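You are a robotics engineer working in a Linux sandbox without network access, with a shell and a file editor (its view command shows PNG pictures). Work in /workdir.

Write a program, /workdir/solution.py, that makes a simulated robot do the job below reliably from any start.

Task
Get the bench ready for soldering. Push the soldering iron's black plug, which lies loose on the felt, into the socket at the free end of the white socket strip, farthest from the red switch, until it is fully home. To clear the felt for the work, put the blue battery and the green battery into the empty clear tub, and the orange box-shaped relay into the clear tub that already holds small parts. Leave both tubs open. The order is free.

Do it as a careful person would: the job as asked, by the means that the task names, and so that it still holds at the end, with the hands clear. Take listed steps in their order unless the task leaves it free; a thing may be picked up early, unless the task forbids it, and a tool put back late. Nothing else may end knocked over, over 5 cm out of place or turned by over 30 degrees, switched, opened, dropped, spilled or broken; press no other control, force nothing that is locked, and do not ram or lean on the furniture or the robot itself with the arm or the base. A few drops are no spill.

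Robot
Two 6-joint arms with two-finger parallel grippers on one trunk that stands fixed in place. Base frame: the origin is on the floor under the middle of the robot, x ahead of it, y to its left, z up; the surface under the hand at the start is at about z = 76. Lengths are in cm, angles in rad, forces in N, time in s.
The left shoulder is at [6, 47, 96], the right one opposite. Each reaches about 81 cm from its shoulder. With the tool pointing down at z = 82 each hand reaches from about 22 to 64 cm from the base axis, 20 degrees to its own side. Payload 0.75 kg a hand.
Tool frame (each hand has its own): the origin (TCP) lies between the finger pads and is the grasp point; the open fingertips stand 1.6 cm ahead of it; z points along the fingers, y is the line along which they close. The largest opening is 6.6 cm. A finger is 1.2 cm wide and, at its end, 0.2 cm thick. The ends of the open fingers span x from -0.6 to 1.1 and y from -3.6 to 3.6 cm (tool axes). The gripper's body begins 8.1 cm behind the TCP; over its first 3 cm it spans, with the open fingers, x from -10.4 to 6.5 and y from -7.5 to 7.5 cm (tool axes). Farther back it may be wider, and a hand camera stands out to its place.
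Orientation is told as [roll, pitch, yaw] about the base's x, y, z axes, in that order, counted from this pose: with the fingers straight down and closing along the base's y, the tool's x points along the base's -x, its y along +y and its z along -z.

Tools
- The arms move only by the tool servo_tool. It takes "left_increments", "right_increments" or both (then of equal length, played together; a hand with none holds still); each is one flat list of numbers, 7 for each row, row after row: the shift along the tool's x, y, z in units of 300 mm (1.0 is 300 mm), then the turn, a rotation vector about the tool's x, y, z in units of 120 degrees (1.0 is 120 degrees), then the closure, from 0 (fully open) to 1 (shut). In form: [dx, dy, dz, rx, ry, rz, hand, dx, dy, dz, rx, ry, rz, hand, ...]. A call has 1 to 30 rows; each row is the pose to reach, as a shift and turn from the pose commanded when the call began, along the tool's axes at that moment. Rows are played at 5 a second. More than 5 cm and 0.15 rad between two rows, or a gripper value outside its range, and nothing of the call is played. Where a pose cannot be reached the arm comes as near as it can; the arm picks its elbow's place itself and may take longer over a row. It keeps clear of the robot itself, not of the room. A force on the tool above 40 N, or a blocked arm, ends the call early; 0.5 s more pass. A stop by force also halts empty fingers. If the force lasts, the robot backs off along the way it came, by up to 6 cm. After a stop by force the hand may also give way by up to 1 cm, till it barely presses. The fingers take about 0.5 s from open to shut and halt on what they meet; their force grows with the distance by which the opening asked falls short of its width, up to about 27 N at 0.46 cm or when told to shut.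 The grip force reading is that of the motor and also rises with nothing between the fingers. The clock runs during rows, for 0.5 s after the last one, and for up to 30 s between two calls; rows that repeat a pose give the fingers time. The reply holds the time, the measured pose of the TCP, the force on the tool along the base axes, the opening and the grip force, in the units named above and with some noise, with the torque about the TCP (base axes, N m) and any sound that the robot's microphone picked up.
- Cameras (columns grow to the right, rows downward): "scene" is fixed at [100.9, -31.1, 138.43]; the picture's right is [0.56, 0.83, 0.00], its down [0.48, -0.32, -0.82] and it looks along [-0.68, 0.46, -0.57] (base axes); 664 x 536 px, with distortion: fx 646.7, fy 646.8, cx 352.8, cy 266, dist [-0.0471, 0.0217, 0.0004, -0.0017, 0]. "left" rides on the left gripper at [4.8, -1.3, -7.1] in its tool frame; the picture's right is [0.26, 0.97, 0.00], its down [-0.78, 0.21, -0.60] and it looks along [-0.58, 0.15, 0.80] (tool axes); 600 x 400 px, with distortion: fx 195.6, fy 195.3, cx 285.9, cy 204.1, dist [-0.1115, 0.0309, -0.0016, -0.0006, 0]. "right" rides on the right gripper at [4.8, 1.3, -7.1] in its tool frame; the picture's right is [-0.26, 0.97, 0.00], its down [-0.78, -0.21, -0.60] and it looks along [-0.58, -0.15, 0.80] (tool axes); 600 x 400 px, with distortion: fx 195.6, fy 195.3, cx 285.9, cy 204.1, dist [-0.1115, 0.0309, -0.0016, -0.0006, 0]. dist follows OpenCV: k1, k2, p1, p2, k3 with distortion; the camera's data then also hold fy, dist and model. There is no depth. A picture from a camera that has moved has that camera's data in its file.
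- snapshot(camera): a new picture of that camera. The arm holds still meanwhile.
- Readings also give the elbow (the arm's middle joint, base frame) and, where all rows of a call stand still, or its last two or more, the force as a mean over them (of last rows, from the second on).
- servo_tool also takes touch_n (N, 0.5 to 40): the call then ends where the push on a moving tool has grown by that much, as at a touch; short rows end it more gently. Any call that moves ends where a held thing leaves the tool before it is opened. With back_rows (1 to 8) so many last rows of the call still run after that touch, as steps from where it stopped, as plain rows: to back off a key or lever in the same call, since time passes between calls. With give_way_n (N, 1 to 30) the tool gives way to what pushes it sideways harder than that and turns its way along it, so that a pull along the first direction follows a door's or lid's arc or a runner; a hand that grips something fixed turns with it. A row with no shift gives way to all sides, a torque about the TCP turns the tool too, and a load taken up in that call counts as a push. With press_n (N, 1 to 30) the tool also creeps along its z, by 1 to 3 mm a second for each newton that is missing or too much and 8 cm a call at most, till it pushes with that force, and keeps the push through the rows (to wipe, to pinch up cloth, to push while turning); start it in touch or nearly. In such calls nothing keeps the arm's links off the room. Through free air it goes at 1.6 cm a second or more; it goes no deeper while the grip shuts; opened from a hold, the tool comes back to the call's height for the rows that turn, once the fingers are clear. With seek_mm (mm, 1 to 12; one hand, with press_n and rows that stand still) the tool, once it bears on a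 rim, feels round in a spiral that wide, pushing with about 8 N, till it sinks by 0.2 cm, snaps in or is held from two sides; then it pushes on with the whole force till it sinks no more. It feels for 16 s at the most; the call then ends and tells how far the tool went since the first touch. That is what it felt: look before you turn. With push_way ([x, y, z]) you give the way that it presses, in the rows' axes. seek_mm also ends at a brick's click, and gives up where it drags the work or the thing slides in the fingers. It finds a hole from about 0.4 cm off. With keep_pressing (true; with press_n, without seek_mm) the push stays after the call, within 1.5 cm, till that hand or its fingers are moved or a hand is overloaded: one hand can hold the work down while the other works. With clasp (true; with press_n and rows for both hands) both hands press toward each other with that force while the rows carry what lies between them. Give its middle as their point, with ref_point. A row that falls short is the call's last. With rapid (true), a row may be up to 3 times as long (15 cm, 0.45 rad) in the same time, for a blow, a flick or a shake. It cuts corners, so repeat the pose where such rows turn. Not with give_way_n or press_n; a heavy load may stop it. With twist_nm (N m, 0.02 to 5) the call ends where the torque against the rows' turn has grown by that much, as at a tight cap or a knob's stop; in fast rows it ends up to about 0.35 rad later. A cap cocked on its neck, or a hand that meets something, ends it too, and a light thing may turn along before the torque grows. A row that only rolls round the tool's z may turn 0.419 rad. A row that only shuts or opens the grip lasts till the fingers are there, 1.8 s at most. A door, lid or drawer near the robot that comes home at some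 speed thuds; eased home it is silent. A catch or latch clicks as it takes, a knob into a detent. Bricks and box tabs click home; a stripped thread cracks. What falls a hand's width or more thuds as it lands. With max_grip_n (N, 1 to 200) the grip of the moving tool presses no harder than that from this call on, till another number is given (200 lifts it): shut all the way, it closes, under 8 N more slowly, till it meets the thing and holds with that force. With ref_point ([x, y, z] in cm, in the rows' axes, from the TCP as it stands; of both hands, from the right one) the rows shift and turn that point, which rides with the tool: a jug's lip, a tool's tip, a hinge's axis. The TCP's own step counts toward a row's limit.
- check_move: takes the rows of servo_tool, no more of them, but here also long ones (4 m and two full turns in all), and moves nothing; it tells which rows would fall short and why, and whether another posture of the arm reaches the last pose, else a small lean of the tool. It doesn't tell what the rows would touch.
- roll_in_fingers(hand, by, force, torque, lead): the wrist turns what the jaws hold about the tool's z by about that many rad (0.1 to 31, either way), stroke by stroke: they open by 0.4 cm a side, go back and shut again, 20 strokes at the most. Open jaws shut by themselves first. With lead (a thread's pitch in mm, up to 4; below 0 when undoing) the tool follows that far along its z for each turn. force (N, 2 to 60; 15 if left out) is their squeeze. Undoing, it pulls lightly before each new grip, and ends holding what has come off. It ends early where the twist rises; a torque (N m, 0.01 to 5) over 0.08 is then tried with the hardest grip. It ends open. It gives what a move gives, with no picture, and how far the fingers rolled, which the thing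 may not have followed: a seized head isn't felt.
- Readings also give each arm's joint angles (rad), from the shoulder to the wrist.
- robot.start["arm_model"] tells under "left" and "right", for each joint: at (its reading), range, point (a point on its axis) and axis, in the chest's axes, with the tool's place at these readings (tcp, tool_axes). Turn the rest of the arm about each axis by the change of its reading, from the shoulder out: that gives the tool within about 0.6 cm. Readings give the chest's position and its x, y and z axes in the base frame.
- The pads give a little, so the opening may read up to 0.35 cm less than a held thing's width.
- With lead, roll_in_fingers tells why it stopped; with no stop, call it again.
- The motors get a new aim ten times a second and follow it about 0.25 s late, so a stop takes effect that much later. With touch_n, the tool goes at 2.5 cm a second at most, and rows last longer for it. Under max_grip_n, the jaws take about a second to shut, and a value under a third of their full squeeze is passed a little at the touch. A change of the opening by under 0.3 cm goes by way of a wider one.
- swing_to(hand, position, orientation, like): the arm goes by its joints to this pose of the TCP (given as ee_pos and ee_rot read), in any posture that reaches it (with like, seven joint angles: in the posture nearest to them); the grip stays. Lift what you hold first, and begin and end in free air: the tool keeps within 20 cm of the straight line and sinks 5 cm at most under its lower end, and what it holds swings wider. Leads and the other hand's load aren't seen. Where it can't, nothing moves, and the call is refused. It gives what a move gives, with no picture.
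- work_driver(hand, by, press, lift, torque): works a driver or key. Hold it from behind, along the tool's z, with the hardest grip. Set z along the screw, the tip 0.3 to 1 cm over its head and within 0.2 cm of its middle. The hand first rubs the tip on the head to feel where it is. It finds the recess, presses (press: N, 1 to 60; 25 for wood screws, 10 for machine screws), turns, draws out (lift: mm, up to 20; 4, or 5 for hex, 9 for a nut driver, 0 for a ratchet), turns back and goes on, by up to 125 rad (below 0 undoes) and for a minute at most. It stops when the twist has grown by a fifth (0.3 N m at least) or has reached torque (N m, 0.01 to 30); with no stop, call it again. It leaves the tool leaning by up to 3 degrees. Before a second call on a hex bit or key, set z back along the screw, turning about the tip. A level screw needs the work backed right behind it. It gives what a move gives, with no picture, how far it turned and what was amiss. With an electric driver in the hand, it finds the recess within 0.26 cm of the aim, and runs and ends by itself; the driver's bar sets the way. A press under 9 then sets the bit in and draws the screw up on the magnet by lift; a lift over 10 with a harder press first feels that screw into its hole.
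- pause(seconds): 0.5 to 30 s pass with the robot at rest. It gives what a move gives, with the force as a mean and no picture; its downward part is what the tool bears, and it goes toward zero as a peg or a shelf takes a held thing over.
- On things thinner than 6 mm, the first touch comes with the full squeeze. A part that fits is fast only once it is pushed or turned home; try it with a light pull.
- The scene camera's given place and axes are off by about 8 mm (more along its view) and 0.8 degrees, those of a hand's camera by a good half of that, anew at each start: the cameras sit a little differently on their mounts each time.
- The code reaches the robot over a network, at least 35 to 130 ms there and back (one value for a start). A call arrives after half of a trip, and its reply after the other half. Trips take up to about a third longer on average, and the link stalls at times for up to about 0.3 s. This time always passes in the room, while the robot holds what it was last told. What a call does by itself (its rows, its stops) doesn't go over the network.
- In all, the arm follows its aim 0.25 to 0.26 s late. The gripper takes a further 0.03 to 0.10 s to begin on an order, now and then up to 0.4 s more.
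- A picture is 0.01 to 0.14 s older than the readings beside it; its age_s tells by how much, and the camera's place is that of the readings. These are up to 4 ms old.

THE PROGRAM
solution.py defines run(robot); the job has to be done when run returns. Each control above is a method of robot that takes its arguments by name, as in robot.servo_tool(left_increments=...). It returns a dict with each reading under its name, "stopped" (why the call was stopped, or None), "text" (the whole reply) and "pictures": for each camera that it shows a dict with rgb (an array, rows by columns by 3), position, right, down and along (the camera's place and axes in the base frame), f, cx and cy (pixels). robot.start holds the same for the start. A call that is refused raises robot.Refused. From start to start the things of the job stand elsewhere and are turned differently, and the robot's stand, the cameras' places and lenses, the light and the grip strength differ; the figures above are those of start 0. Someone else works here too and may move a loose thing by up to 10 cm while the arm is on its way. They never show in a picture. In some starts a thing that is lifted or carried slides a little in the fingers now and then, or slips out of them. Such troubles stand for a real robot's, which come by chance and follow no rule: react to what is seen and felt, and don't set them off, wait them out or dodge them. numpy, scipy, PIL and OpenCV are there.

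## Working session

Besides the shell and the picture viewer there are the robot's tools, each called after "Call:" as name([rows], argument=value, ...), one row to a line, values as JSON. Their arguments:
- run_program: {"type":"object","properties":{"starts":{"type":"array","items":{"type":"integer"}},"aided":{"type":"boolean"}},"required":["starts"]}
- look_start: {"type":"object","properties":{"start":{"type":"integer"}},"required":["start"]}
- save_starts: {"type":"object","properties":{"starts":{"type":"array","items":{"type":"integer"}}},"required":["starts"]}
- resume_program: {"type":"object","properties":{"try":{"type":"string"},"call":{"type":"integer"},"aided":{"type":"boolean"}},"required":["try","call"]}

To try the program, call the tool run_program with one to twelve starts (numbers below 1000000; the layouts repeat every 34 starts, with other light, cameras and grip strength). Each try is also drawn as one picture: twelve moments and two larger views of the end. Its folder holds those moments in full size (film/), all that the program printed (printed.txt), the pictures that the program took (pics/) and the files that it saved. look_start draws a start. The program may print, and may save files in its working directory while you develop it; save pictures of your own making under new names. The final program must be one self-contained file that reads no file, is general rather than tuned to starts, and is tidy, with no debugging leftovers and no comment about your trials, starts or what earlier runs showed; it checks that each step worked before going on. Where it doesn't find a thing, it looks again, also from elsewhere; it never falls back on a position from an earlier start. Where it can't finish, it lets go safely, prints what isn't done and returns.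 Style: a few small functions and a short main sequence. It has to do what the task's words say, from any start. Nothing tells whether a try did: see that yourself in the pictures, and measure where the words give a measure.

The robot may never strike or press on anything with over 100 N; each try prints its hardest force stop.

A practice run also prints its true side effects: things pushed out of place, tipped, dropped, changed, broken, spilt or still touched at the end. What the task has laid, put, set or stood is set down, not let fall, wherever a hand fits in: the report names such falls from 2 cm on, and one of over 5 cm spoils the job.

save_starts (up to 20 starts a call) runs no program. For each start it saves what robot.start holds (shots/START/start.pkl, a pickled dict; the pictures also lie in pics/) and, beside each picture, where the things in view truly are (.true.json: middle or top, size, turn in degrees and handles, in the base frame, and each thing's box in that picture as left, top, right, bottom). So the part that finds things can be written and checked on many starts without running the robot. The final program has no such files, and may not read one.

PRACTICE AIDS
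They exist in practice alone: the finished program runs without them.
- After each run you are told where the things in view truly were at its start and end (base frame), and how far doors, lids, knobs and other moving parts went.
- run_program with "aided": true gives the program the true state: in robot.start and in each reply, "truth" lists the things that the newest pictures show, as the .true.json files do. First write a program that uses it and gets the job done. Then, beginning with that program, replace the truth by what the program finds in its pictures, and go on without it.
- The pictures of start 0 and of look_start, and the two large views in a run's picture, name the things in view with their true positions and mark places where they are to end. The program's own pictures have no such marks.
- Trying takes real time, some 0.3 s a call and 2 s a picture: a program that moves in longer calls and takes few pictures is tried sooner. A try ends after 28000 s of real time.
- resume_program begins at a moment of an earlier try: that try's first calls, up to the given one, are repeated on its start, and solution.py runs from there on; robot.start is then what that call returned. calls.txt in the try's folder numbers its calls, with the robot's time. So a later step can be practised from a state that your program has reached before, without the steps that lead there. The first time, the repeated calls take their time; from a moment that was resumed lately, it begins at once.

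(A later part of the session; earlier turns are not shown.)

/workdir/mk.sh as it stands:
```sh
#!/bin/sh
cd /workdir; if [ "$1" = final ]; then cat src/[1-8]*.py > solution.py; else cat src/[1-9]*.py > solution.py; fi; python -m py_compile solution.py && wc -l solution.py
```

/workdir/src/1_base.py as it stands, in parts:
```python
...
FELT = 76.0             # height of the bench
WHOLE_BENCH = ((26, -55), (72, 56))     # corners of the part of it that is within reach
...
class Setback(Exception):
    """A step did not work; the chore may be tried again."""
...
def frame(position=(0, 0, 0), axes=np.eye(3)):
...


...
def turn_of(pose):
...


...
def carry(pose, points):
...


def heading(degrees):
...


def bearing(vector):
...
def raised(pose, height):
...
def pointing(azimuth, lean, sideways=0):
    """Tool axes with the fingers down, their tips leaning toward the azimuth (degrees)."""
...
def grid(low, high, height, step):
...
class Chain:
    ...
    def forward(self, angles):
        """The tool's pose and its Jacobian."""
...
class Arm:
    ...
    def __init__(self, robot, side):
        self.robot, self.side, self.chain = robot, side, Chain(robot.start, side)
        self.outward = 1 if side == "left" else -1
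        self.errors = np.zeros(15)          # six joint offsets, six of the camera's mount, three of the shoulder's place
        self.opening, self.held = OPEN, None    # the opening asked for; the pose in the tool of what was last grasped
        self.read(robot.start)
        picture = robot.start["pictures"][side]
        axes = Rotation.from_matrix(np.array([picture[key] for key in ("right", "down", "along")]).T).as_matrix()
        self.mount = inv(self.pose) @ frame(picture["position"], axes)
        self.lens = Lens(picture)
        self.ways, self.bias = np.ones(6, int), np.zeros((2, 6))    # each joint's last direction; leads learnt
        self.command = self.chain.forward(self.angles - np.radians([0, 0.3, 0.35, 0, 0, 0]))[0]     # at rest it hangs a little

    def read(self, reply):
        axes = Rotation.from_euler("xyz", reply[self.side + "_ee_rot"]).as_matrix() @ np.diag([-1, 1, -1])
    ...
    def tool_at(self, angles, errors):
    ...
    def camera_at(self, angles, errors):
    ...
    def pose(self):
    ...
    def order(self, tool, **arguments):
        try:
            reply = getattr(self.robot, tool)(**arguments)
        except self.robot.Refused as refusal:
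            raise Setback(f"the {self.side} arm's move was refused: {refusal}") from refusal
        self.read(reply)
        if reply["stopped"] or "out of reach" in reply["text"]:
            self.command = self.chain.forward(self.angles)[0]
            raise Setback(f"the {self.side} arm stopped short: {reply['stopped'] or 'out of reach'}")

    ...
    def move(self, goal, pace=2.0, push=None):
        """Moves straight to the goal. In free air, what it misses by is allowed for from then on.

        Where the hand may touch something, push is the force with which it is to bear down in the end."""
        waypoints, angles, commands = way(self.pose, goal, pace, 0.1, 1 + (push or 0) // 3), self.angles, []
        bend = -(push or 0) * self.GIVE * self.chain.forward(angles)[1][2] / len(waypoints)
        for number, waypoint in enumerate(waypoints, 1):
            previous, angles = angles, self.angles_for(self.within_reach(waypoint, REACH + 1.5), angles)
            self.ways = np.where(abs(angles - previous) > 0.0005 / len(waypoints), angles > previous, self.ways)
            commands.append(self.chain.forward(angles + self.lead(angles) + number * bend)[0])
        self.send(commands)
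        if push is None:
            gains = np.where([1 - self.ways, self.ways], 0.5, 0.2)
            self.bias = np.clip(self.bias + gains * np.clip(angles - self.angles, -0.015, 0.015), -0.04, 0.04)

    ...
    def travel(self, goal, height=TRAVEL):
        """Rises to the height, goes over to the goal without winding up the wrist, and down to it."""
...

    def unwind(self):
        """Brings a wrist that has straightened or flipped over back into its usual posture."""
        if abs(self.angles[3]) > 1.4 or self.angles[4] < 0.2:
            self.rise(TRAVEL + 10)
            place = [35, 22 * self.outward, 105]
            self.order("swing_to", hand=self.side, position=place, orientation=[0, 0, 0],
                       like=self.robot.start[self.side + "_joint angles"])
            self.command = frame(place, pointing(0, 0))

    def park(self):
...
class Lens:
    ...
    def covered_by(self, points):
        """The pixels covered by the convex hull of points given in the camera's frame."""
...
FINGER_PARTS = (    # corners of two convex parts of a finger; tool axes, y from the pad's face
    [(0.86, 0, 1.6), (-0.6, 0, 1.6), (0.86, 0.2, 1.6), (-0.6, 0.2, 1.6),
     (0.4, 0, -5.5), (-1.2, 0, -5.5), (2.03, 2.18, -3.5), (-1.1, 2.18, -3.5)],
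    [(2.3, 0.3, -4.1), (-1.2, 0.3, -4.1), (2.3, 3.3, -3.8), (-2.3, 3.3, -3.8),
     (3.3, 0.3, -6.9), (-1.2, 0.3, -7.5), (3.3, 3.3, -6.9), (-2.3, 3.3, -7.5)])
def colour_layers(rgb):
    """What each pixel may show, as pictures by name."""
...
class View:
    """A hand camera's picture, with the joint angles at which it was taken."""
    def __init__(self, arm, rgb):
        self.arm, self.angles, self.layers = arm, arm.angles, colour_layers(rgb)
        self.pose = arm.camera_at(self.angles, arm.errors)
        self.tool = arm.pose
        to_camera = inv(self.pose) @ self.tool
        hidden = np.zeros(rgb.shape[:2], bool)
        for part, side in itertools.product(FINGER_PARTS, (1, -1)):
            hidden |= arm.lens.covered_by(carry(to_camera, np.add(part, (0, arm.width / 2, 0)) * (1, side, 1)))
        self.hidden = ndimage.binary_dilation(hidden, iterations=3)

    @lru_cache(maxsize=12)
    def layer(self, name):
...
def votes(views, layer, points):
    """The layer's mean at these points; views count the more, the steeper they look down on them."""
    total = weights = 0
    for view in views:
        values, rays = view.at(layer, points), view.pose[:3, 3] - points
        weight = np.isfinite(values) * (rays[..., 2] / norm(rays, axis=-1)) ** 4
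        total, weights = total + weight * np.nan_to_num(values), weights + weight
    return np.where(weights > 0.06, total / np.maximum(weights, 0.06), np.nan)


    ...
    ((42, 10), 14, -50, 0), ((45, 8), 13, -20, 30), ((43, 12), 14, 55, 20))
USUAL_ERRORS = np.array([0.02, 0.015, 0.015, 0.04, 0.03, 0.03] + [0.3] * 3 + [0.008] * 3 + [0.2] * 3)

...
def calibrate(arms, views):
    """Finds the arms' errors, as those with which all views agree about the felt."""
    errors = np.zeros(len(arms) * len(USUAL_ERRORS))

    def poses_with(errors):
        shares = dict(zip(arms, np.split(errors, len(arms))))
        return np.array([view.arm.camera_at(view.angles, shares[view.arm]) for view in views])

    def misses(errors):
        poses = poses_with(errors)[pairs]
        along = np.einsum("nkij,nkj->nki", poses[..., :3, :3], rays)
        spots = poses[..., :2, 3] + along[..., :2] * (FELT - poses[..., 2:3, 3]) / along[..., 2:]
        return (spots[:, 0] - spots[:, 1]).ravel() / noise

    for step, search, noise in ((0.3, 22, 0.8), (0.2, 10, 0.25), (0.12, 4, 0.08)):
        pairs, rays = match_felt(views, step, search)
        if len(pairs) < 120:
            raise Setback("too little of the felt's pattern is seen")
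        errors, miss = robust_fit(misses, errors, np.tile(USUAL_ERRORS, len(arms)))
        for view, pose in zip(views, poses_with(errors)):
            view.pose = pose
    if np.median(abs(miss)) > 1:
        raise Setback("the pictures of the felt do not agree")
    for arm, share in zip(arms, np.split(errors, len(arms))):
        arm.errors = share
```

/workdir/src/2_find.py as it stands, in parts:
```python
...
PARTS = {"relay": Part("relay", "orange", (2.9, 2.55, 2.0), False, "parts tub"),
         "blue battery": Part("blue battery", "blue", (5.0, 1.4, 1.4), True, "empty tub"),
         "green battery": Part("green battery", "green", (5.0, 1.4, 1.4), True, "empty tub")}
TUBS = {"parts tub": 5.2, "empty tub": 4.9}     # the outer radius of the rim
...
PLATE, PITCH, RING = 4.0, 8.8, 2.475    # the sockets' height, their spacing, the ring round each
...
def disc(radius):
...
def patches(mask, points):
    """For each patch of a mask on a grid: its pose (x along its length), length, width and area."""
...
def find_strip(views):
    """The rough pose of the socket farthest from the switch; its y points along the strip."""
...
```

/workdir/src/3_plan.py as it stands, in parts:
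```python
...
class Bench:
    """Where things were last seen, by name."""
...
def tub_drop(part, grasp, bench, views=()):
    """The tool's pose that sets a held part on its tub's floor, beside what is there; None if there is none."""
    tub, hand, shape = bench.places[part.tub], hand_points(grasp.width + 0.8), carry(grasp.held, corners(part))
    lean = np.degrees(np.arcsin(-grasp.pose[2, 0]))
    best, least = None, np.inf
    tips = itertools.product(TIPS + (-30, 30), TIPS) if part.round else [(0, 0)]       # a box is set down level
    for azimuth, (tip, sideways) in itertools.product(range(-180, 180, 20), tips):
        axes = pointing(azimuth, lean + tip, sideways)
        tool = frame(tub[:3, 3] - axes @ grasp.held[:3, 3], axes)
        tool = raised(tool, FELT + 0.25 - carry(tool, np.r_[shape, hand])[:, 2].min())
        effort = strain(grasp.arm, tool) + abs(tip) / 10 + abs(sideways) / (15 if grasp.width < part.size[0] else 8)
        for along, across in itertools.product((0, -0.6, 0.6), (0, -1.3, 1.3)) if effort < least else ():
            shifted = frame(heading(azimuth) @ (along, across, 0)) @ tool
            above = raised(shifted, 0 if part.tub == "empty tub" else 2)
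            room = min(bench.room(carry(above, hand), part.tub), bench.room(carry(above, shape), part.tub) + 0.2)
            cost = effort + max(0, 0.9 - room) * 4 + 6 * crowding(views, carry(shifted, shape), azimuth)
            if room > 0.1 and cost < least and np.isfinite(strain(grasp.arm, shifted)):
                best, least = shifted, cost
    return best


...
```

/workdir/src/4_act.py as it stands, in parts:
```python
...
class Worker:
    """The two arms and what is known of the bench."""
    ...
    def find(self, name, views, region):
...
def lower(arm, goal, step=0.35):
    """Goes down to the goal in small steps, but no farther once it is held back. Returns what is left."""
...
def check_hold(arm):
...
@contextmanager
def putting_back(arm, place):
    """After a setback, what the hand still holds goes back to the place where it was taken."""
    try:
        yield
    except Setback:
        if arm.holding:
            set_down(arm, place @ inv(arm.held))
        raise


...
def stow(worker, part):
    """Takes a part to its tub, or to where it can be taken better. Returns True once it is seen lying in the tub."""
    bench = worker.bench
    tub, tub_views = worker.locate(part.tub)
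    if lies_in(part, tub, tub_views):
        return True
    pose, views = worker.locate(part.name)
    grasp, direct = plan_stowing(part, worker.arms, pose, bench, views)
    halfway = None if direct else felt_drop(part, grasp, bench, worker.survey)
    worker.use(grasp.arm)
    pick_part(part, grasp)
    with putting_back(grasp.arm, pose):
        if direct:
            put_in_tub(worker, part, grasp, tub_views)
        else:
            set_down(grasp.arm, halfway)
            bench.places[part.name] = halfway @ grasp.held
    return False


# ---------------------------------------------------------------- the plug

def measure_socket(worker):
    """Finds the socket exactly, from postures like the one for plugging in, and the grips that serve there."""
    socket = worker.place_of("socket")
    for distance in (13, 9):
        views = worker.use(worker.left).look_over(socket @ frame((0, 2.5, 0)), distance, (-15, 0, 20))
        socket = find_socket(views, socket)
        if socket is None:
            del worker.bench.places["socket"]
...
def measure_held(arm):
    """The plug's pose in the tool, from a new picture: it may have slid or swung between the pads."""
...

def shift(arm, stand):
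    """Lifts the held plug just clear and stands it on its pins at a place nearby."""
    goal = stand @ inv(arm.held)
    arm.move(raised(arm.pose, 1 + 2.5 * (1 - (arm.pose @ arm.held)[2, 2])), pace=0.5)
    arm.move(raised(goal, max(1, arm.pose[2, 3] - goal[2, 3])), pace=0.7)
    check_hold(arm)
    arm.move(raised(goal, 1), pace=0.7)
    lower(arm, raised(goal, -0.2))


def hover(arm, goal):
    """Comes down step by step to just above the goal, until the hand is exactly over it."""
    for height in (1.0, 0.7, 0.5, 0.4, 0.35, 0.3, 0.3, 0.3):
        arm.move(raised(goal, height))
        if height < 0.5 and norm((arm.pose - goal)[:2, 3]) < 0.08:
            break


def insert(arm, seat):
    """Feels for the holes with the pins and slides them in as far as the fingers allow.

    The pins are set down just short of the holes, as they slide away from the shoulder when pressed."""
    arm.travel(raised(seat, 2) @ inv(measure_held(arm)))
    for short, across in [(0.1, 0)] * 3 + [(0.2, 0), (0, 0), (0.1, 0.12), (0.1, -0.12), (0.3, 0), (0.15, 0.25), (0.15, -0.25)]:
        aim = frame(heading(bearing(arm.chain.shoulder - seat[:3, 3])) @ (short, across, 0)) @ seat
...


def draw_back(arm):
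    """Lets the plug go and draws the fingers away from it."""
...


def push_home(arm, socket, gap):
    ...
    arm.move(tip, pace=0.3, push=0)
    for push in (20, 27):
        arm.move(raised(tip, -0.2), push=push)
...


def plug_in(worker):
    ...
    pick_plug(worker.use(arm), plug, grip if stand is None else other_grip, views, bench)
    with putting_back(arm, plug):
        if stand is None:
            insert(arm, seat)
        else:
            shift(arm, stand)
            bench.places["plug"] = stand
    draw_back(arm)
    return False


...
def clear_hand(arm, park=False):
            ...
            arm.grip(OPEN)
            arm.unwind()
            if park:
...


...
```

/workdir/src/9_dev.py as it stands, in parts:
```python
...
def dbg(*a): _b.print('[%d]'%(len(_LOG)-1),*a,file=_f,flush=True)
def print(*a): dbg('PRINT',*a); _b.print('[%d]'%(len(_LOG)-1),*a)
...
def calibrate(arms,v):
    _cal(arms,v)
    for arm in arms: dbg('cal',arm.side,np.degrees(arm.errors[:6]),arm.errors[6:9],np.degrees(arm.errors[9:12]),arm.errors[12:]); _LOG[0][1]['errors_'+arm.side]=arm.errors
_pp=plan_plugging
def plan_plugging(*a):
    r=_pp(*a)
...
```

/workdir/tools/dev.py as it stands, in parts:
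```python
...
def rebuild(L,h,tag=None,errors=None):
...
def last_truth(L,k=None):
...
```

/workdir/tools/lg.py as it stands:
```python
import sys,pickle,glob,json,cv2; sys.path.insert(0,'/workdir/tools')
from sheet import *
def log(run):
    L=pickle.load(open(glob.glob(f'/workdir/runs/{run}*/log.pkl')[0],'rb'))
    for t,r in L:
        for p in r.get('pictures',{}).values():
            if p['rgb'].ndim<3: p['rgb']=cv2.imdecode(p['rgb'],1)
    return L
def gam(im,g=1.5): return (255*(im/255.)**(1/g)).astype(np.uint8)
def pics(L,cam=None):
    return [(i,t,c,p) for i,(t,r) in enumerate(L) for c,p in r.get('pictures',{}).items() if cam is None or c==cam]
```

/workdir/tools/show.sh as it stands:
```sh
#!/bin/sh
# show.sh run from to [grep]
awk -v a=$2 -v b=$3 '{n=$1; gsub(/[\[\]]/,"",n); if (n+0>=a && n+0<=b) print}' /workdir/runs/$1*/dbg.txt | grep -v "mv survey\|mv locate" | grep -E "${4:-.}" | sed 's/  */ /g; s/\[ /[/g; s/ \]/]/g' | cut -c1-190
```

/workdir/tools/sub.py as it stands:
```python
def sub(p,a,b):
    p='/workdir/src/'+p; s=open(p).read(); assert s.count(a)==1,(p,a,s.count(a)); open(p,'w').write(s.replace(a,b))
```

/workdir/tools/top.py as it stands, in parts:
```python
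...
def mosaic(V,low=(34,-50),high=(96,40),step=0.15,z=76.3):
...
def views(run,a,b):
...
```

```bash
cd /workdir && sed -n 40,60p tools/dev.py; cat > /tmp/t3.py <<'E'
exec(open('/workdir/tools/dev.py').read())
L=log('026_start168'); a,V=rebuild(L,'left','measure_held',L[0][1]['errors_left'])
ims=[]
for v in V:
    if v.k in(512,517,543,724):
        t=[x for x in v.truth if 'iron plug' in x['name']][0]
        p=frame((*(np.array(t['centre'])[:2]+(-.9-.8,.75)),t['centre'][2]-2.1-.2),heading(t['yaw']-90))
        ims.append(cv2.resize(gam(v.rgb,1.8)[60:300,170:430],None,fx=2,fy=2,interpolation=cv2.INTER_CUBIC))
cv2.imwrite('/workdir/view/tw.png',np.vstack([np.hstack(ims[:2]),np.hstack(ims[2:])])[...,::-1])
E
python /tmp/t3.py
```

```text
        P,N,E=plug_edges(v,pose,search)
        for p,e in zip(v.pixels(carry(pose,P)),E):
            cv2.circle(im,pt(p),1,(0,255,255),-1)
            if np.isfinite(e[0]): cv2.circle(im,pt(e),1,(255,255,0),-1)
        for p in v.pixels(carry(pose,[(0,.95,0),(0,-.95,0)])): cv2.circle(im,pt(p),3,(0,255,0),1)
    return im
```

View /workdir/view/tw.png

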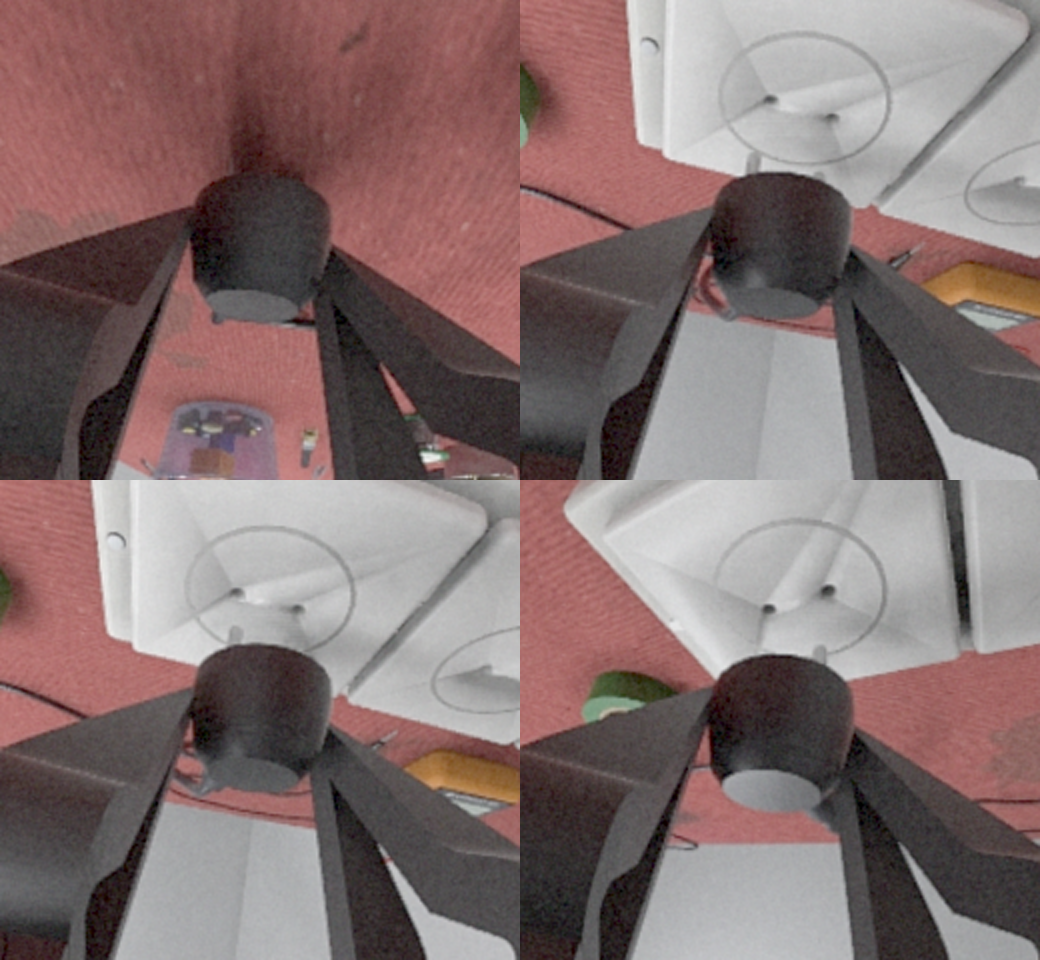

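```bash
cd /workdir && cat > tools/twist.py <<'E'
import sys,glob,re,numpy as np
wrap=lambda d:(d+180)%360-180
for pre in sys.argv[1:]:
  for d in sorted(glob.glob(f'/workdir/runs/{pre}*')):
    seq=[];out=[]
    def flush():
        global seq
        if len(seq)>1: out.append('turn%4.0f err0 %3.0f then %s'%(wrap(seq[1][0]-seq[0][0]),seq[0][1],' '.join('%.0f'%s[1] for s in seq[1:])))
        seq=[]
    for l in open(d+'/dbg.txt'):
        m=re.search(r'\] held \[(.*?)\] y(\S+) .*TRUE \[\(\[.*?\], (\S+),',l)
        if m: seq.append((float(m[2]),wrap(float(m[3])-90-float(m[2]))))
        elif 'plan_plugging' in l: flush()
    flush()
    for o in out: print(d[-12:].replace('_start',' '),o)
E
python tools/twist.py 018 019 020 021 022 023 024 026 | awk '{ $1=""; print }' | sort -k3,3n | sed 's/turn/turn /' | awk '{print}' | sort -k3,3n | paste - - | column -t -s$'\t' | cut -c1-130
```

```text
bash: column: command not found
```

```bash
cd /workdir && python tools/twist.py 018 019 020 021 022 023 024 026 | sed 's/turn/turn /' | awk '{ $1=""; print }' | sort -k3,3n | sed 's/turn //; s/err0 //; s/then/|/' | paste - - - | cut -c1-150
```

```text
 123 -59 1 | 10	 110 -50 0 | 1	 122 -47 1 | 0
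 125 -45 5 | 1	 123 -43 0 | 1	 164 -32 -0 | -0
 151 -30 0 | 0	 146 -23 -1 | -1	 160 -23 -0 | -0
 110 -18 1 | 1	 153 -8 0 | 1	 117 -4 -0 | 0
 102 -3 -0 | -0	 114 -1 -10 | -0	 122 -1 1 | 0
 116 -0 0 | -0	 117 -0 -0 | -0	 155 7 -0 | -0
 125 8 7 | -1	 109 12 0 | -0	 148 17 0 | 0
 145 20 0 | -0	 118 23 -0 | -0	 111 25 -0 | 0
 116 26 -0 | -2	 116 26 -1 | 0	 116 26 -4 | 1
 135 26 1 | 0	 152 27 -2 | -2	 116 28 -1 | -0
 162 32 1 | 1	 161 41 -0 | -0	 169 44 0 | -0
 128 47 1 | 0	 116 50 1 | 0	 127 57 1 | 0
 114 58 -2 | -2	 168 58 0 | -1	 124 65 -1 | -1
 116 71 -0 | -1	 165 74 0 | -1 -1	 150 79 -0 | -0
 159 80 -0 | -1	 167 84 1 | 0	 166 90 0 | 0 -0
 125 96 0 | -1	 149 96 -1 | -1	 154 100 3 | -0 -0
 115 103 -1 | -3 -2 -4 -3	 147 103 1 | 0	 168 108 -1 | -4 -7 -7 -7 -8 -7 -8 -8 -8 -8
 163 119 0 | 1 1		
```

```bash
cd /workdir && python - <<'E'
exec(open('tools/sub.py').read())
B,A='1_base.py','4_act.py'
sub(B,'''        self.command = self.chain.forward(self.angles - np.radians([0, 0.3, 0.35, 0, 0, 0]))[0]     # at rest it hangs a little
''','''        self.command = self.chain.forward(self.angles - np.radians([0, 0.3, 0.35, 0, 0, 0]))[0]     # at rest it hangs a little
        self.stopped = False                # after a stop, the command is known only roughly
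''')
sub(B,'''            self.command = self.chain.forward(self.angles)[0]
            raise''','''            self.command, self.stopped = self.chain.forward(self.angles)[0], True
            raise''')
sub(B,'''    def unwind(self):
        """Brings a wrist that has straightened or flipped over back into its usual posture."""
        if abs(self.angles[3]) > 1.4 or self.angles[4] < 0.2:
''','''    def recover(self):
        """Swings to a known pose after a stop, or when the wrist has straightened or flipped over."""
        if self.stopped or abs(self.angles[3]) > 1.4 or self.angles[4] < 0.2:
''')
sub(B,'''            self.command = frame(place, pointing(0, 0))
''','''            self.command, self.stopped = frame(place, pointing(0, 0)), False
''')
sub(A,'arm.unwind()','arm.recover()')
sub(A,'''def putting_back(arm, place):
    """After a setback, what the hand still holds goes back to the place where it was taken."""
    try:
''','''def putting_back(arm):
    """After a setback, what the hand still holds goes back to the place where it was taken."""
    place = arm.pose @ arm.held
    try:
''')
sub(A,'with putting_back(grasp.arm, pose):','with putting_back(grasp.arm):')
s=open('src/'+A).read()
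a=s.index('def shift(arm, stand):'); b=s.index('def hover(')
s=s[:a]+'''def shift(arm, stand):
    """Lifts the held plug just clear and stands it on its pins at a place nearby."""
    goal = stand @ inv(arm.held)
    with putting_back(arm):
        arm.move(raised(arm.pose, 1 + 2.5 * (1 - (arm.pose @ arm.held)[2, 2])), pace=0.5)
        arm.move(raised(goal, max(1, arm.pose[2, 3] - goal[2, 3])), pace=0.7)
        check_hold(arm)
        arm.move(raised(goal, 1), pace=0.7)
    lower(arm, raised(goal, -0.2))


'''+s[b:]
a=s.index('def insert(arm, seat):'); b=s.index('def draw_back(')
s=s[:a]+'''def pins_enter(arm, aim):
    """Sets the pins down lightly with the plug at this pose. Do they sink in? If not, they are lifted again."""
    arm.move(raised(aim, 1.4) @ inv(arm.held))
    goal = aim @ inv(measure_held(arm))
    hover(arm, goal)
    arm.move(raised(goal, -0.1), pace=0.25, push=0)
    arm.move(raised(goal, -1.0), pace=0.3, push=0)
    if arm.pose[2, 3] < goal[2, 3] - 0.27:
        return True
    arm.move(raised(goal, 0.8), push=0)
    return False


def insert(arm, seat):
    """Feels for the holes with the pins and slides them in as far as the fingers allow."""
    toward_shoulder = heading(bearing(arm.chain.shoulder - seat[:3, 3]))
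    onward = np.sign(turn_of(seat @ inv(arm.pose @ arm.held))[2])
    aims = (frame(toward_shoulder @ (short, across, 0)) @ seat @ frame(axes=heading(onward * twist))
            for short, across, twist in AIMS)
    with putting_back(arm):
        arm.travel(raised(seat, 2) @ inv(measure_held(arm)))
        if not any(pins_enter(arm, aim) for aim in aims):
            raise Setback("the pins do not find the holes")
    arm.move(raised(seat, -1.2) @ inv(arm.held), push=9)


'''+s[b:]
open('src/'+A,'w').write(s)
sub(A,'''# ---------------------------------------------------------------- the plug

''','''# ---------------------------------------------------------------- the plug

# Where the pins are set down in turn: how far short of the holes (pressed, they slide away from the shoulder),
# how far aside, and turned on by how many degrees (the cord may twist the plug back between the pads).
AIMS = ((0.1, 0, 0), (0.1, 0, 0), (0.1, 0, 5), (0.2, 0, 1), (0, 0, 1), (0.1, 0, 9), (0.1, 0.12, 2), (0.1, -0.12, 2),
        (0.2, 0, 6), (0.3, 0, 0), (0.1, 0, -5), (0.15, 0.25, 0), (0.15, -0.25, 0))


''')
sub(A,'''    with putting_back(arm, plug):
        if stand is None:
            insert(arm, seat)
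        else:
            shift(arm, stand)
            bench.places["plug"] = stand
''','''    if stand is None:
        insert(arm, seat)
    else:
        shift(arm, stand)
        bench.places["plug"] = stand
''')
sub(A,'(20, 27)','(20, 25)')
E
./mk.sh; echo '_ONLY=["plug"]' >> solution.py
```

```text
1449 solution.py
```

Call:
run_program(starts=[168,202,183,197], aided=true)

```text
start 168: the program ran to its end; ended at 248 s after 155 calls; force stops 0; side effects: none; picture: runs/027_start168/film.png
truly, at the start (base frame, cm): soldering iron plug middle [60.0, 10.4, 77.9], turned -21.0 degrees; socket middle [65.0, 19.0, 79.6], turned 90.0 degrees; penlight battery middle [38.3, -6.4, 76.7], turned -60.0 degrees; lidded spare tub middle [36.6, 24.3, 78.7], turned 149.0 degrees; penlight battery middle [52.3, 19.9, 76.7], turned -17.0 degrees; orange power relay middle [49.4, -31.3, 77.0], turned -147.0 degrees; clear parts tub middle [49.0, -11.0, 78.8], turned 90.0 degrees; small yellow transformer middle [46.4, -10.1, 77.0], turned 55.0 degrees; black capacitor middle [47.3, -13.3, 77.0], turned -145.0 degrees; blue relay middle [49.1, -11.1, 78.3], turned -128.0 degrees; pale yellow disc capacitor middle [48.5, -8.9, 77.6], turned 109.0 degrees; dark purple capacitor middle [48.1, -10.8, 77.0], turned 140.0 degrees; long black capacitor middle [49.9, -11.5, 77.0], turned 142.0 degrees; small yellow capacitor middle [51.1, -12.8, 76.6], turned 97.0 degrees; black flux brush middle [56.9, -22.8, 76.4], turned 93.0 degrees; solder wire reel middle [64.8, -8.7, 77.4], turned 70.0 degrees
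truly, at the end (base frame, cm): soldering iron plug middle [65.8, 19.0, 80.4], turned 90.0 degrees; socket middle [65.0, 19.0, 79.6], turned 90.0 degrees; penlight battery middle [38.3, -6.4, 76.7], turned -60.0 degrees; lidded spare tub middle [36.6, 24.3, 78.7], turned 149.0 degrees; penlight battery middle [52.3, 19.9, 76.7], turned -17.0 degrees; orange power relay middle [49.4, -31.3, 77.0], turned -147.0 degrees; clear parts tub middle [49.0, -11.0, 78.8], turned 90.0 degrees; cross screwdriver middle [35.0, -45.0, 77.5], turned 90.0 degrees; fume fan middle [44.0, 64.5, 95.9], turned 0.0 degrees; fume fan cord middle [52.8, 47.1, 77.0]; black capacitor middle [47.3, -13.3, 77.0], turned -145.0 degrees; steel tweezers middle [59.2, -35.5, 76.4], turned 90.0 degrees; blue relay middle [49.1, -11.1, 78.3], turned -128.0 degrees; small yellow transformer middle [46.4, -10.1, 77.0], turned 55.0 degrees; tweezers leg middle [59.8, -36.3, 76.4], turned to -0.0 degrees (shut 0.0, open 5.0); fume fan plug middle [64.2, 36.6, 80.4], turned -90.0 degrees
truly, parts that move: fume fan vanes turns from 0 (shut) to 180 (open) degrees: -0 at the start, -0 to -0 on the way, -0 at the end; fume fan speed dial turns from 0 (shut) to 120 (open) degrees: 0 at the start, 0 to 0 on the way, 0 at the end; tweezers leg turns from 0 (shut) to 5 (open) degrees: -0 at the start, -0 to -0 on the way, -0 at the end; bottom right parts cabinet drawer slides from 0 (shut) to 125 (open) mm: 0 at the start, 0 to 0 on the way, 0 at the end; bench mains switch turns from -12 (shut) to 12 (open) degrees: -12 at the start, -12 to -12 on the way, -12 at the end; multimeter dial turns from 0 (shut) to 180 (open) degrees: 0 at the start, 0 to 0 on the way, 0 at the end
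[155] The bench is ready.

start 202: the program ran to its end; ended at 245 s after 160 calls; force stops 0; side effects: none; picture: runs/027_start202/film.png
truly, at the start (base frame, cm): soldering iron plug middle [60.0, 10.3, 77.9], turned -21.0 degrees; socket middle [65.0, 19.0, 79.6], turned 90.0 degrees; penlight battery middle [38.3, -6.4, 76.7], turned -60.0 degrees; lidded spare tub middle [36.6, 24.3, 78.7], turned 149.0 degrees; penlight battery middle [52.3, 19.9, 76.7], turned -17.0 degrees; orange power relay middle [49.4, -31.3, 77.0], turned -147.0 degrees; clear parts tub middle [49.0, -11.0, 78.8], turned 90.0 degrees; small yellow transformer middle [46.4, -10.2, 77.0], turned 55.0 degrees; blue relay middle [49.1, -11.1, 78.3], turned -128.0 degrees; dark green capacitor middle [47.1, -8.5, 77.0], turned 90.0 degrees; black capacitor middle [47.3, -13.3, 77.0], turned -145.0 degrees; pale yellow disc capacitor middle [48.5, -8.9, 77.6], turned 109.0 degrees; dark purple capacitor middle [48.1, -10.8, 77.0], turned 140.0 degrees; black transistor middle [49.0, -13.8, 76.6], turned 140.0 degrees; long black capacitor middle [49.9, -11.5, 77.0], turned 142.0 degrees; grey box fuse middle [50.1, -14.0, 76.6], turned 70.0 degrees
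truly, at the end (base frame, cm): soldering iron plug middle [65.8, 19.0, 80.4], turned 90.0 degrees; socket middle [65.0, 19.0, 79.6], turned 90.0 degrees; penlight battery middle [38.3, -6.4, 76.7], turned -60.0 degrees; lidded spare tub middle [36.6, 24.3, 78.7], turned 149.0 degrees; penlight battery middle [52.3, 19.9, 76.7], turned -17.0 degrees; orange power relay middle [49.4, -31.3, 77.0], turned -147.0 degrees; clear parts tub middle [49.0, -11.0, 78.8], turned 90.0 degrees; cross screwdriver middle [35.0, -45.0, 77.5], turned 90.0 degrees; fume fan cord middle [52.9, 47.1, 77.0]; black capacitor middle [47.3, -13.3, 77.0], turned -145.0 degrees; black transistor middle [49.0, -13.8, 76.6], turned 140.0 degrees; steel tweezers middle [59.2, -35.5, 76.4], turned 90.0 degrees; grey box fuse middle [50.1, -14.0, 76.6], turned 70.0 degrees; fume fan plug middle [64.2, 36.6, 80.4], turned -90.0 degrees; blue relay middle [49.1, -11.1, 78.3], turned -128.0 degrees; tweezers leg middle [59.8, -36.4, 76.4], turned to -0.0 degrees (shut 0.0, open 5.0)
truly, parts that move: fume fan vanes turns from 0 (shut) to 180 (open) degrees: -0 at the start, -0 to -0 on the way, -0 at the end; fume fan speed dial turns from 0 (shut) to 120 (open) degrees: 0 at the start, 0 to 0 on the way, 0 at the end; tweezers leg turns from 0 (shut) to 5 (open) degrees: -0 at the start, -0 to -0 on the way, -0 at the end; bench mains switch turns from -12 (shut) to 12 (open) degrees: -12 at the start, -12 to -12 on the way, -12 at the end; multimeter dial turns from 0 (shut) to 180 (open) degrees: 0 at the start, 0 to 0 on the way, 0 at the end
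[160] The bench is ready.

start 183: the program ran to its end; ended at 194 s after 123 calls; force stops 0; side effects: none; picture: runs/027_start183/film.png
truly, at the start (base frame, cm): soldering iron plug middle [48.4, 1.6, 78.1], turned -7.0 degrees; socket middle [65.0, 19.0, 79.6], turned 90.0 degrees; penlight battery middle [39.7, -6.3, 76.7], turned -157.0 degrees; lidded spare tub middle [39.8, 23.3, 78.7], turned -100.0 degrees; penlight battery middle [57.1, 20.8, 76.7], turned 117.0 degrees; orange power relay middle [50.4, -22.8, 77.0], turned -159.0 degrees; clear parts tub middle [49.0, -11.0, 78.8], turned 90.0 degrees; blue relay middle [49.1, -11.1, 78.3], turned -128.0 degrees; pale yellow disc capacitor middle [48.5, -8.9, 77.6], turned 109.0 degrees; black capacitor middle [47.3, -13.3, 77.0], turned -145.0 degrees; dark purple capacitor middle [48.1, -10.8, 77.0], turned 140.0 degrees; long black capacitor middle [49.9, -11.5, 77.0], turned 142.0 degrees; small yellow capacitor middle [51.1, -12.9, 76.6], turned 97.0 degrees; black flux brush middle [56.9, -22.8, 76.4], turned 93.0 degrees
truly, at the end (base frame, cm): soldering iron plug middle [65.8, 19.0, 80.4], turned 90.0 degrees; socket middle [65.0, 19.0, 79.6], turned 90.0 degrees; penlight battery middle [39.7, -6.3, 76.7], turned -157.0 degrees; lidded spare tub middle [39.8, 23.3, 78.7], turned -100.0 degrees; penlight battery middle [57.1, 20.8, 76.7], turned 117.0 degrees; orange power relay middle [50.4, -22.8, 77.0], turned -159.0 degrees; clear parts tub middle [49.0, -11.0, 78.8], turned 90.0 degrees; cross screwdriver middle [35.0, -45.0, 77.5], turned 90.0 degrees; fume fan middle [44.0, 64.5, 95.9], turned 0.0 degrees; fume fan cord middle [52.9, 47.1, 77.0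]; black capacitor middle [47.3, -13.3, 77.0], turned -145.0 degrees; steel tweezers middle [59.2, -35.5, 76.4], turned 90.0 degrees; tweezers leg middle [59.8, -36.4, 76.4], turned to -0.0 degrees (shut 0.0, open 5.0); blue relay middle [49.1, -11.1, 78.3], turned -128.0 degrees; dark purple capacitor middle [48.1, -10.8, 77.0], turned 140.0 degrees; black flux brush middle [56.9, -22.8, 76.4], turned 93.0 degrees
truly, parts that move: fume fan vanes turns from 0 (shut) to 180 (open) degrees: -0 at the start, -0 to -0 on the way, -0 at the end; fume fan speed dial turns from 0 (shut) to 120 (open) degrees: 0 at the start, 0 to 0 on the way, 0 at the end; tweezers leg turns from 0 (shut) to 5 (open) degrees: -0 at the start, -0 to -0 on the way, -0 at the end; bench mains switch turns from -12 (shut) to 12 (open) degrees: -12 at the start, -12 to -12 on the way, -12 at the end; multimeter dial turns from 0 (shut) to 180 (open) degrees: 0 at the start, 0 to 0 on the way, 0 at the end
[123] The bench is ready.

start 197: the program ran to its end; ended at 271 s after 180 calls; force stops 1, the hardest at 40 N; side effects: none; picture: runs/027_start197/film.png
truly, at the start (base frame, cm): soldering iron plug middle [46.8, 1.0, 78.1], turned -28.0 degrees; socket middle [65.0, 19.0, 79.6], turned 90.0 degrees; penlight battery middle [32.5, 5.2, 76.7], turned -96.0 degrees; lidded spare tub middle [42.0, 30.1, 78.7], turned -179.0 degrees; penlight battery middle [54.4, 22.4, 76.7], turned 2.0 degrees; orange power relay middle [39.6, -9.0, 77.0], turned -171.0 degrees; clear parts tub middle [49.0, -11.0, 78.8], turned 90.0 degrees; small yellow transformer middle [46.4, -10.2, 77.0], turned 55.0 degrees; dark green capacitor middle [47.1, -8.5, 77.0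], turned 90.0 degrees; pale yellow disc capacitor middle [48.5, -8.9, 77.6], turned 109.0 degrees; blue relay middle [49.1, -11.1, 78.3], turned -128.0 degrees; dark purple capacitor middle [48.1, -10.8, 77.0], turned 140.0 degrees; black capacitor middle [47.3, -13.3, 77.0], turned -145.0 degrees; red film capacitor middle [50.1, -8.1, 76.7], turned 160.0 degrees; long black capacitor middle [49.9, -11.5, 77.0], turned 142.0 degrees; black transistor middle [49.0, -13.8, 76.6], turned 140.0 degrees
truly, at the end (base frame, cm): soldering iron plug middle [65.8, 19.0, 80.4], turned 90.0 degrees; socket middle [65.0, 19.0, 79.6], turned 90.0 degrees; penlight battery middle [32.5, 5.2, 76.7], turned -96.0 degrees; lidded spare tub middle [42.0, 30.1, 78.7], turned -179.0 degrees; penlight battery middle [54.4, 22.4, 76.7], turned 2.0 degrees; orange power relay middle [39.6, -9.0, 77.0], turned -171.0 degrees; clear parts tub middle [49.0, -11.0, 78.8], turned 90.0 degrees; fume fan vanes middle [44.0, 60.3, 102.5], turned to -0.0 degrees (shut 0.0, open 180.0); cross screwdriver middle [35.0, -45.0, 77.5], turned 90.0 degrees; fume fan speed dial middle [44.0, 57.5, 80.7], turned to 0.0 degrees (shut 0.0, open 120.0); fume fan middle [44.0, 64.5, 95.9], turned 0.0 degrees; third right parts cabinet drawer middle [11.5, 70.9, 102.2], slid to 0.0 (shut 0.0, open 12.5); second right parts cabinet drawer middle [11.5, 70.9, 109.5], slid to 0.0 (shut 0.0, open 12.5); bottom right parts cabinet drawer middle [11.5, 70.9, 94.9], slid to 0.0 (shut 0.0, open 12.5); fume fan cord middle [52.9, 47.1, 77.0]; black capacitor middle [47.3, -13.3, 77.0], turned -145.0 degrees
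truly, parts that move: fume fan vanes turns from 0 (shut) to 180 (open) degrees: -0 at the start, -0 to -0 on the way, -0 at the end; fume fan speed dial turns from 0 (shut) to 120 (open) degrees: 0 at the start, 0 to 0 on the way, 0 at the end; tweezers leg turns from 0 (shut) to 5 (open) degrees: -0 at the start, -0 to -0 on the way, -0 at the end; third right parts cabinet drawer slides from 0 (shut) to 125 (open) mm: 0 at the start, 0 to 0 on the way, 0 at the end; second right parts cabinet drawer slides from 0 (shut) to 125 (open) mm: 0 at the start, 0 to 0 on the way, 0 at the end; bottom right parts cabinet drawer slides from 0 (shut) to 125 (open) mm: 0 at the start, 0 to 0 on the way, 0 at the end; bench mains switch turns from -12 (shut) to 12 (open) degrees: -12 at the start, -12 to -12 on the way, -12 at the end; multimeter dial turns from 0 (shut) to 180 (open) degrees: 0 at the start, 0 to 0 on the way, 0 at the end
[48] plug: the socket is nowhere to be seen
[168] plug: the left arm stopped short: stopped in row 11 (left hand): the force on the tool passed its limit at 40 N (the readings are from after the stop); the commanded pose is now the measured one
[180] The bench is ready.
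```

```bash
cd /workdir; ./mk.sh; tools/show.sh 027_start197 40 100 "find_strip|find_socket|PRINT|cal " | cut -c1-150; tools/show.sh 027_start197 165 180 | cut -c1-140; cat > /tmp/t4.py <<'E'
exec(open('/workdir/tools/top.py').read())
ims=[]
for a,b in((0,48),(49,96)):
    V=views('027_start197',a,b)
    points = grid(*WHOLE_BENCH, FELT + PLATE, 0.25)
    w=votes(V,"white",points); white=np.uint8(w>0.6)
    solid = ndimage.binary_fill_holes(cv2.morphologyEx(white, cv2.MORPH_CLOSE, disc(5)))
    solid = cv2.morphologyEx(np.uint8(solid), cv2.MORPH_OPEN, disc(10))
    red=(votes(V, "felt", points) > 0.5) & (cv2.erode(solid, disc(4)) > 0)
    print([(p[:2,3],round(l,1),round(w_,1)) for p,l,w_,_ in patches(solid,points)],red.sum())
    m=mosaic(V,*WHOLE_BENCH,0.25,80)
    x=np.dstack([np.nan_to_num(w,nan=.3)*255,solid*160,red*255]).astype(np.uint8)[::-1,::-1]
    ims.append(np.hstack([m,x]))
cv2.imwrite('/workdir/view/st.png',cv2.resize(np.vstack(ims),None,fx=1.5,fy=1.5)[...,::-1])
E
python /tmp/t4.py
```

```text
1449 solution.py
[48] cal left [0.37 0.26 0.2 -1.41 -3.71 0.96] [0.04 0.65 1.15] [-0.05 -0.06 -0.15] [-0.02 -0.02 0.28]
[48] cal right [0.42 -0.09 -0.2 -1.18 -2.57 4.52] [0.2 -0.15 0.46] [0.31 -0.29 0.13] [0.02 0.02 -0.23]
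[48] find_strip None 
[48] find_strip None 
[48] PRINT plug: the socket is nowhere to be seen
[95] find_strip [66. 18.93 80.] y0.0 t0.0 
[165] mv push_home/hover [65.77 19.25 85.06] err [0.03 0.05 0.06] [0.2 -0.1 0.2] F [-9.9, 3.9, 3.7] w 0.0
[166] mv push_home [65.77 19.25 84.04] err [0.19 -0.01 0.79] [-0.3 -0.8 0.1] F [-9.0, 4.1, 9.5] w 0.0
[167] mv push_home [65.77 19.25 83.84] err [0.19 -0.01 0.41] [-0.4 -0.7 0.1] F [-17.4, 7.7, 25.7] w 0.0
[168] PRINT plug: the left arm stopped short: stopped in row 11 (left hand): the force on the tool passed its limit at 40 N (the readings ar
[169] mv clear_hand [66.1 19.17 86.] err [0.09 -0.14 1.27] [-0.5 -1.3 0.] F [4.1, -0.9, -8.6] w 0.0
[171] mv clear_hand [66.19 19.02 96.] err [-0.07 -0.04 0.84] [-0.6 -0.8 -0.2] F [0.4, -1.4, -8.7] w 6.58
[173] mv plug_in_socket [62.28 20.99 88.58] err [-0.32 -0.01 -0.89] [0.6 0.9 0.1] F [-23.9, 8.4, -1.3] w 6.58
[175] mv plug_in_socket [63.28 20.41 88.81] err [-0.06 0.34 -0.89] [0.2 0.9 -0.1] F [-19.6, 8.6, -2.7] w 6.58
[177] mv plug_in_socket [62.2 20.79 88.58] err [0.05 -0.17 0.03] [-0.3 0. 0.3] F [-21.6, 12.7, -0.9] w 6.58
[178] best_plug [66.11 19.02 78.13] y0.0 t0.9 0.85 zaxis [0.9 0.18] TRUE [([65.8, 19.0, 80.4], 90.0, 0)]
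[178] plug_in_socket [66.11 19.02 78.13] y0.0 t0.9 
[180] mv clear_hand [28. 37. 104.] err [0.24 -0.13 -0.29] [0.8 0.9 0.2] F [10.7, -5.8, 1.9] w 6.58
[180] PRINT The bench is ready.
[(array([ 28.38, -42.88]), np.float64(24.5), np.float64(5.0)), (array([ 28.12, -19.5 ]), np.float64(21.2), np.float64(4.5)), (array([44.38, 52.88]), np.float64(18.0), np.float64(6.0)), (array([64.62, 31.75]), np.float64(36.2), np.float64(11.0)), (array([ 68.03, -50.08]), np.float64(9.8), np.float64(7.1))] 93
[(array([ 28.38, -43.62]), np.float64(23.0), np.float64(5.0)), (array([ 27.38, -17.25]), np.float64(10.8), np.float64(3.0)), (array([45.  , 52.88]), np.float64(16.8), np.float64(6.0)), (array([64.5 , 31.75]), np.float64(36.2), np.float64(11.2)), (array([ 67.12, -50.5 ]), np.float64(9.5), np.float64(9.2))] 95
```

View /workdir/view/st.png

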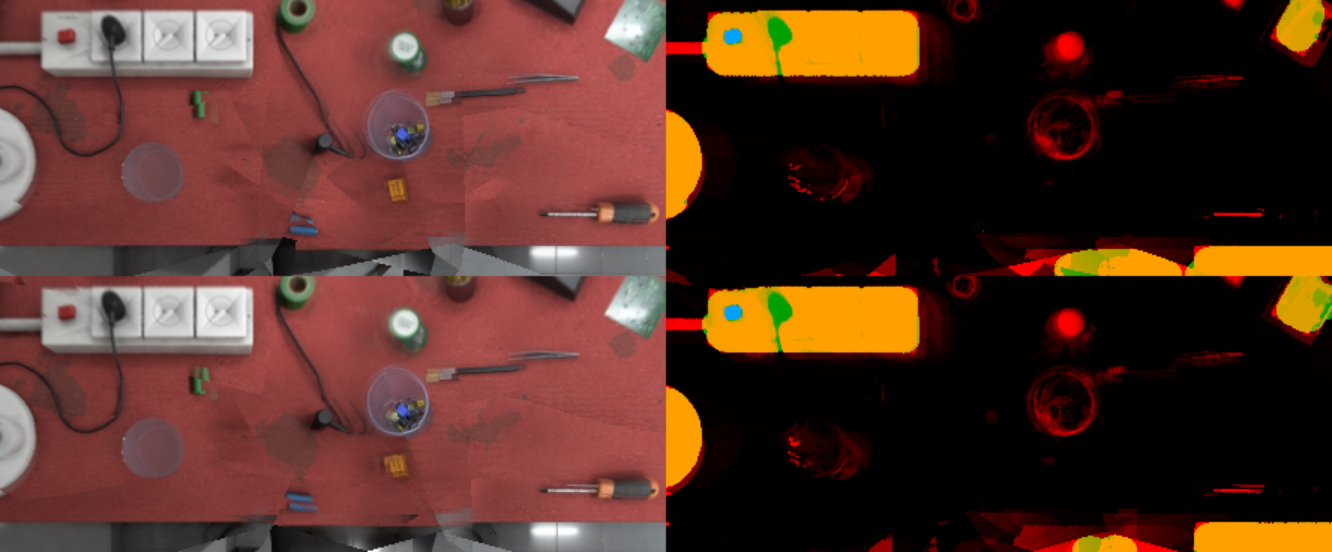

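```bash
cd /workdir && cat > /tmp/t5.py <<'E'
exec(open('/workdir/tools/top.py').read())
L=log('027_start197'); V=views('027_start197',0,48); print('calibrated masks',find_strip(V)[:3,3])
V0=[v for h in('left','right') for v in rebuild(L,h,None,None)[1] if v.k<=48]
for a,b in zip(V,V0): a.hidden=b.hidden
View.layer.cache_clear(); print('uncalibrated masks',find_strip(V))
E
python /tmp/t5.py; grep -h " cal " runs/02[2-7]*/dbg.txt | sed 's/\[/ /g; s/\]/ /g' | awk '{n++; for(i=4;i<=18;i++) s[i]+=$i*$i} END{for(i=4;i<=18;i++) printf "%.2f ", sqrt(s[i]/n); print n}'
```

```text
calibrated masks [66.12 18.93 80.  ]
uncalibrated masks None
0.77 0.24 0.30 2.56 1.56 2.26 0.27 0.28 0.54 0.31 0.24 0.21 0.03 0.11 0.20 52
```

```bash
cd /workdir && python - <<'E'
exec(open('tools/sub.py').read())
B='1_base.py'
sub(B,'''        self.arm, self.angles, self.layers = arm, arm.angles, colour_layers(rgb)
        self.pose = arm.camera_at(self.angles, arm.errors)
        self.tool = arm.pose
        to_camera = inv(self.pose) @ self.tool
        hidden = np.zeros(rgb.shape[:2], bool)
        for part, side in itertools.product(FINGER_PARTS, (1, -1)):
            hidden |= arm.lens.covered_by(carry(to_camera, np.add(part, (0, arm.width / 2, 0)) * (1, side, 1)))
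        self.hidden = ndimage.binary_dilation(hidden, iterations=3)
''','''        self.arm, self.angles, self.width, self.layers = arm, arm.angles, arm.width, colour_layers(rgb)
        self.place(arm.errors)

    def place(self, errors):
        """Works out where the tool and the camera were, and what the fingers hide."""
        self.tool, self.pose = self.arm.tool_at(self.angles, errors), self.arm.camera_at(self.angles, errors)
        fingers = [np.add(part, (0, self.width / 2, 0)) * (1, side, 1) for part in FINGER_PARTS for side in (1, -1)]
        hidden = np.any([self.arm.lens.covered_by(carry(inv(self.pose) @ self.tool, part)) for part in fingers], 0)
        self.hidden = ndimage.binary_dilation(hidden, iterations=3)
        View.layer.cache_clear()
''')
sub(B,'''    def poses_with(errors):
        shares = dict(zip(arms, np.split(errors, len(arms))))
        return np.array([view.arm.camera_at(view.angles, shares[view.arm]) for view in views])

    def misses(errors):
        poses = poses_with(errors)[pairs]
''','''    def share(errors, arm):
        return np.split(errors, len(arms))[arms.index(arm)]

    def misses(errors):
        poses = np.array([view.arm.camera_at(view.angles, share(errors, view.arm)) for view in views])[pairs]
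''')
sub(B,'''        for view, pose in zip(views, poses_with(errors)):
            view.pose = pose
''','''        for view in views:
            view.place(share(errors, view.arm))
''')
sub(B,'''    for arm, share in zip(arms, np.split(errors, len(arms))):
        arm.errors = share
''','''    for arm in arms:
        arm.errors = share(errors, arm)
''')
sub(B,'[0.3] * 3 + [0.008] * 3','[0.3, 0.3, 0.55] + [0.008] * 3')
sub(B,'        if push is None:\n','        if push is None and not self.stopped:\n')
E
./mk.sh
cat > tools/surv.py <<'E'
"""offline: calibrate from the first survey of logged runs, find all things, compare with truth"""
exec(open('/workdir/tools/dev.py').read())
for d in sorted(x for pre in sys.argv[1:] for x in glob.glob(f'/workdir/runs/{pre}*')):
    run=os.path.basename(d); L=log(run)[:50]; t0=time.process_time()
    A=[rebuild(L,h,'survey',None) for h in('left','right')]; arms=tuple(a for a,_ in A); V=A[1][1]+A[0][1]
    calibrate(arms,V); B=Bench(); w=Worker.__new__(Worker); w.bench=B
    T=last_truth(L); miss=[]
    for name in ("socket", "plug", *TUBS, *PARTS):
        p=w.find(name,V,WHOLE_BENCH)
        if p is None: miss.append(name+' NONE'); continue
        B.places[name]=p
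        key={'plug':'iron plug','empty tub':'spare tub','relay':'power relay'}.get(name,name.split()[-1] if 'battery' in name else name)
        c=carry(p,(.8,0,2.1)) if name=='plug' else p[:3,3]
        e=min(norm(c[:2]-t['centre'][:2]) for k,t in T.items() if key in k)
        if e>2: miss.append('%s off %.1f'%(name,e))
    print(run[-3:],miss,'dErr %.2f'%max(abs(a.errors-L[0][1]['errors_'+a.side])[6:9].max() for a in arms),'%.0fs'%(time.process_time()-t0),end='; ',flush=True)
    del L,V,A
E
(python tools/surv.py 027 022 026 > /tmp/s1.txt 2>&1 & python tools/surv.py 023 024 > /tmp/s2.txt 2>&1; wait); cat /tmp/s1.txt /tmp/s2.txt
```

```text
1450 solution.py
145 [] dErr 0.01 22s; 146 [] dErr 0.01 33s; 147 [] dErr 0.01 22s; 148 [] dErr 0.00 22s; 149 [] dErr 0.00 22s; 150 [] dErr 0.01 23s; 166 [] dErr 0.00 23s; 167 [] dErr 0.00 23s; 168 [] dErr 0.02 35s; 169 [] dErr 0.01 23s; 168 [] dErr 0.01 35s; 183 [] dErr 0.00 23s; 197 ['relay off 38.2'] dErr 0.01 24s; 202 ['relay off 21.3'] dErr 0.01 36s; 151 [] dErr 0.00 22s; 152 [] dErr 0.00 21s; 153 [] dErr 0.00 34s; 154 [] dErr 0.01 22s; 155 [] dErr 0.01 22s; 159 [] dErr 0.00 22s; 160 [] dErr 0.00 22s; 161 [] dErr 0.01 37s; 162 [] dErr 0.01 22s; 163 [] dErr 0.00 22s; 164 [] dErr 0.00 34s; 165 [] dErr 0.00 22s; 
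```

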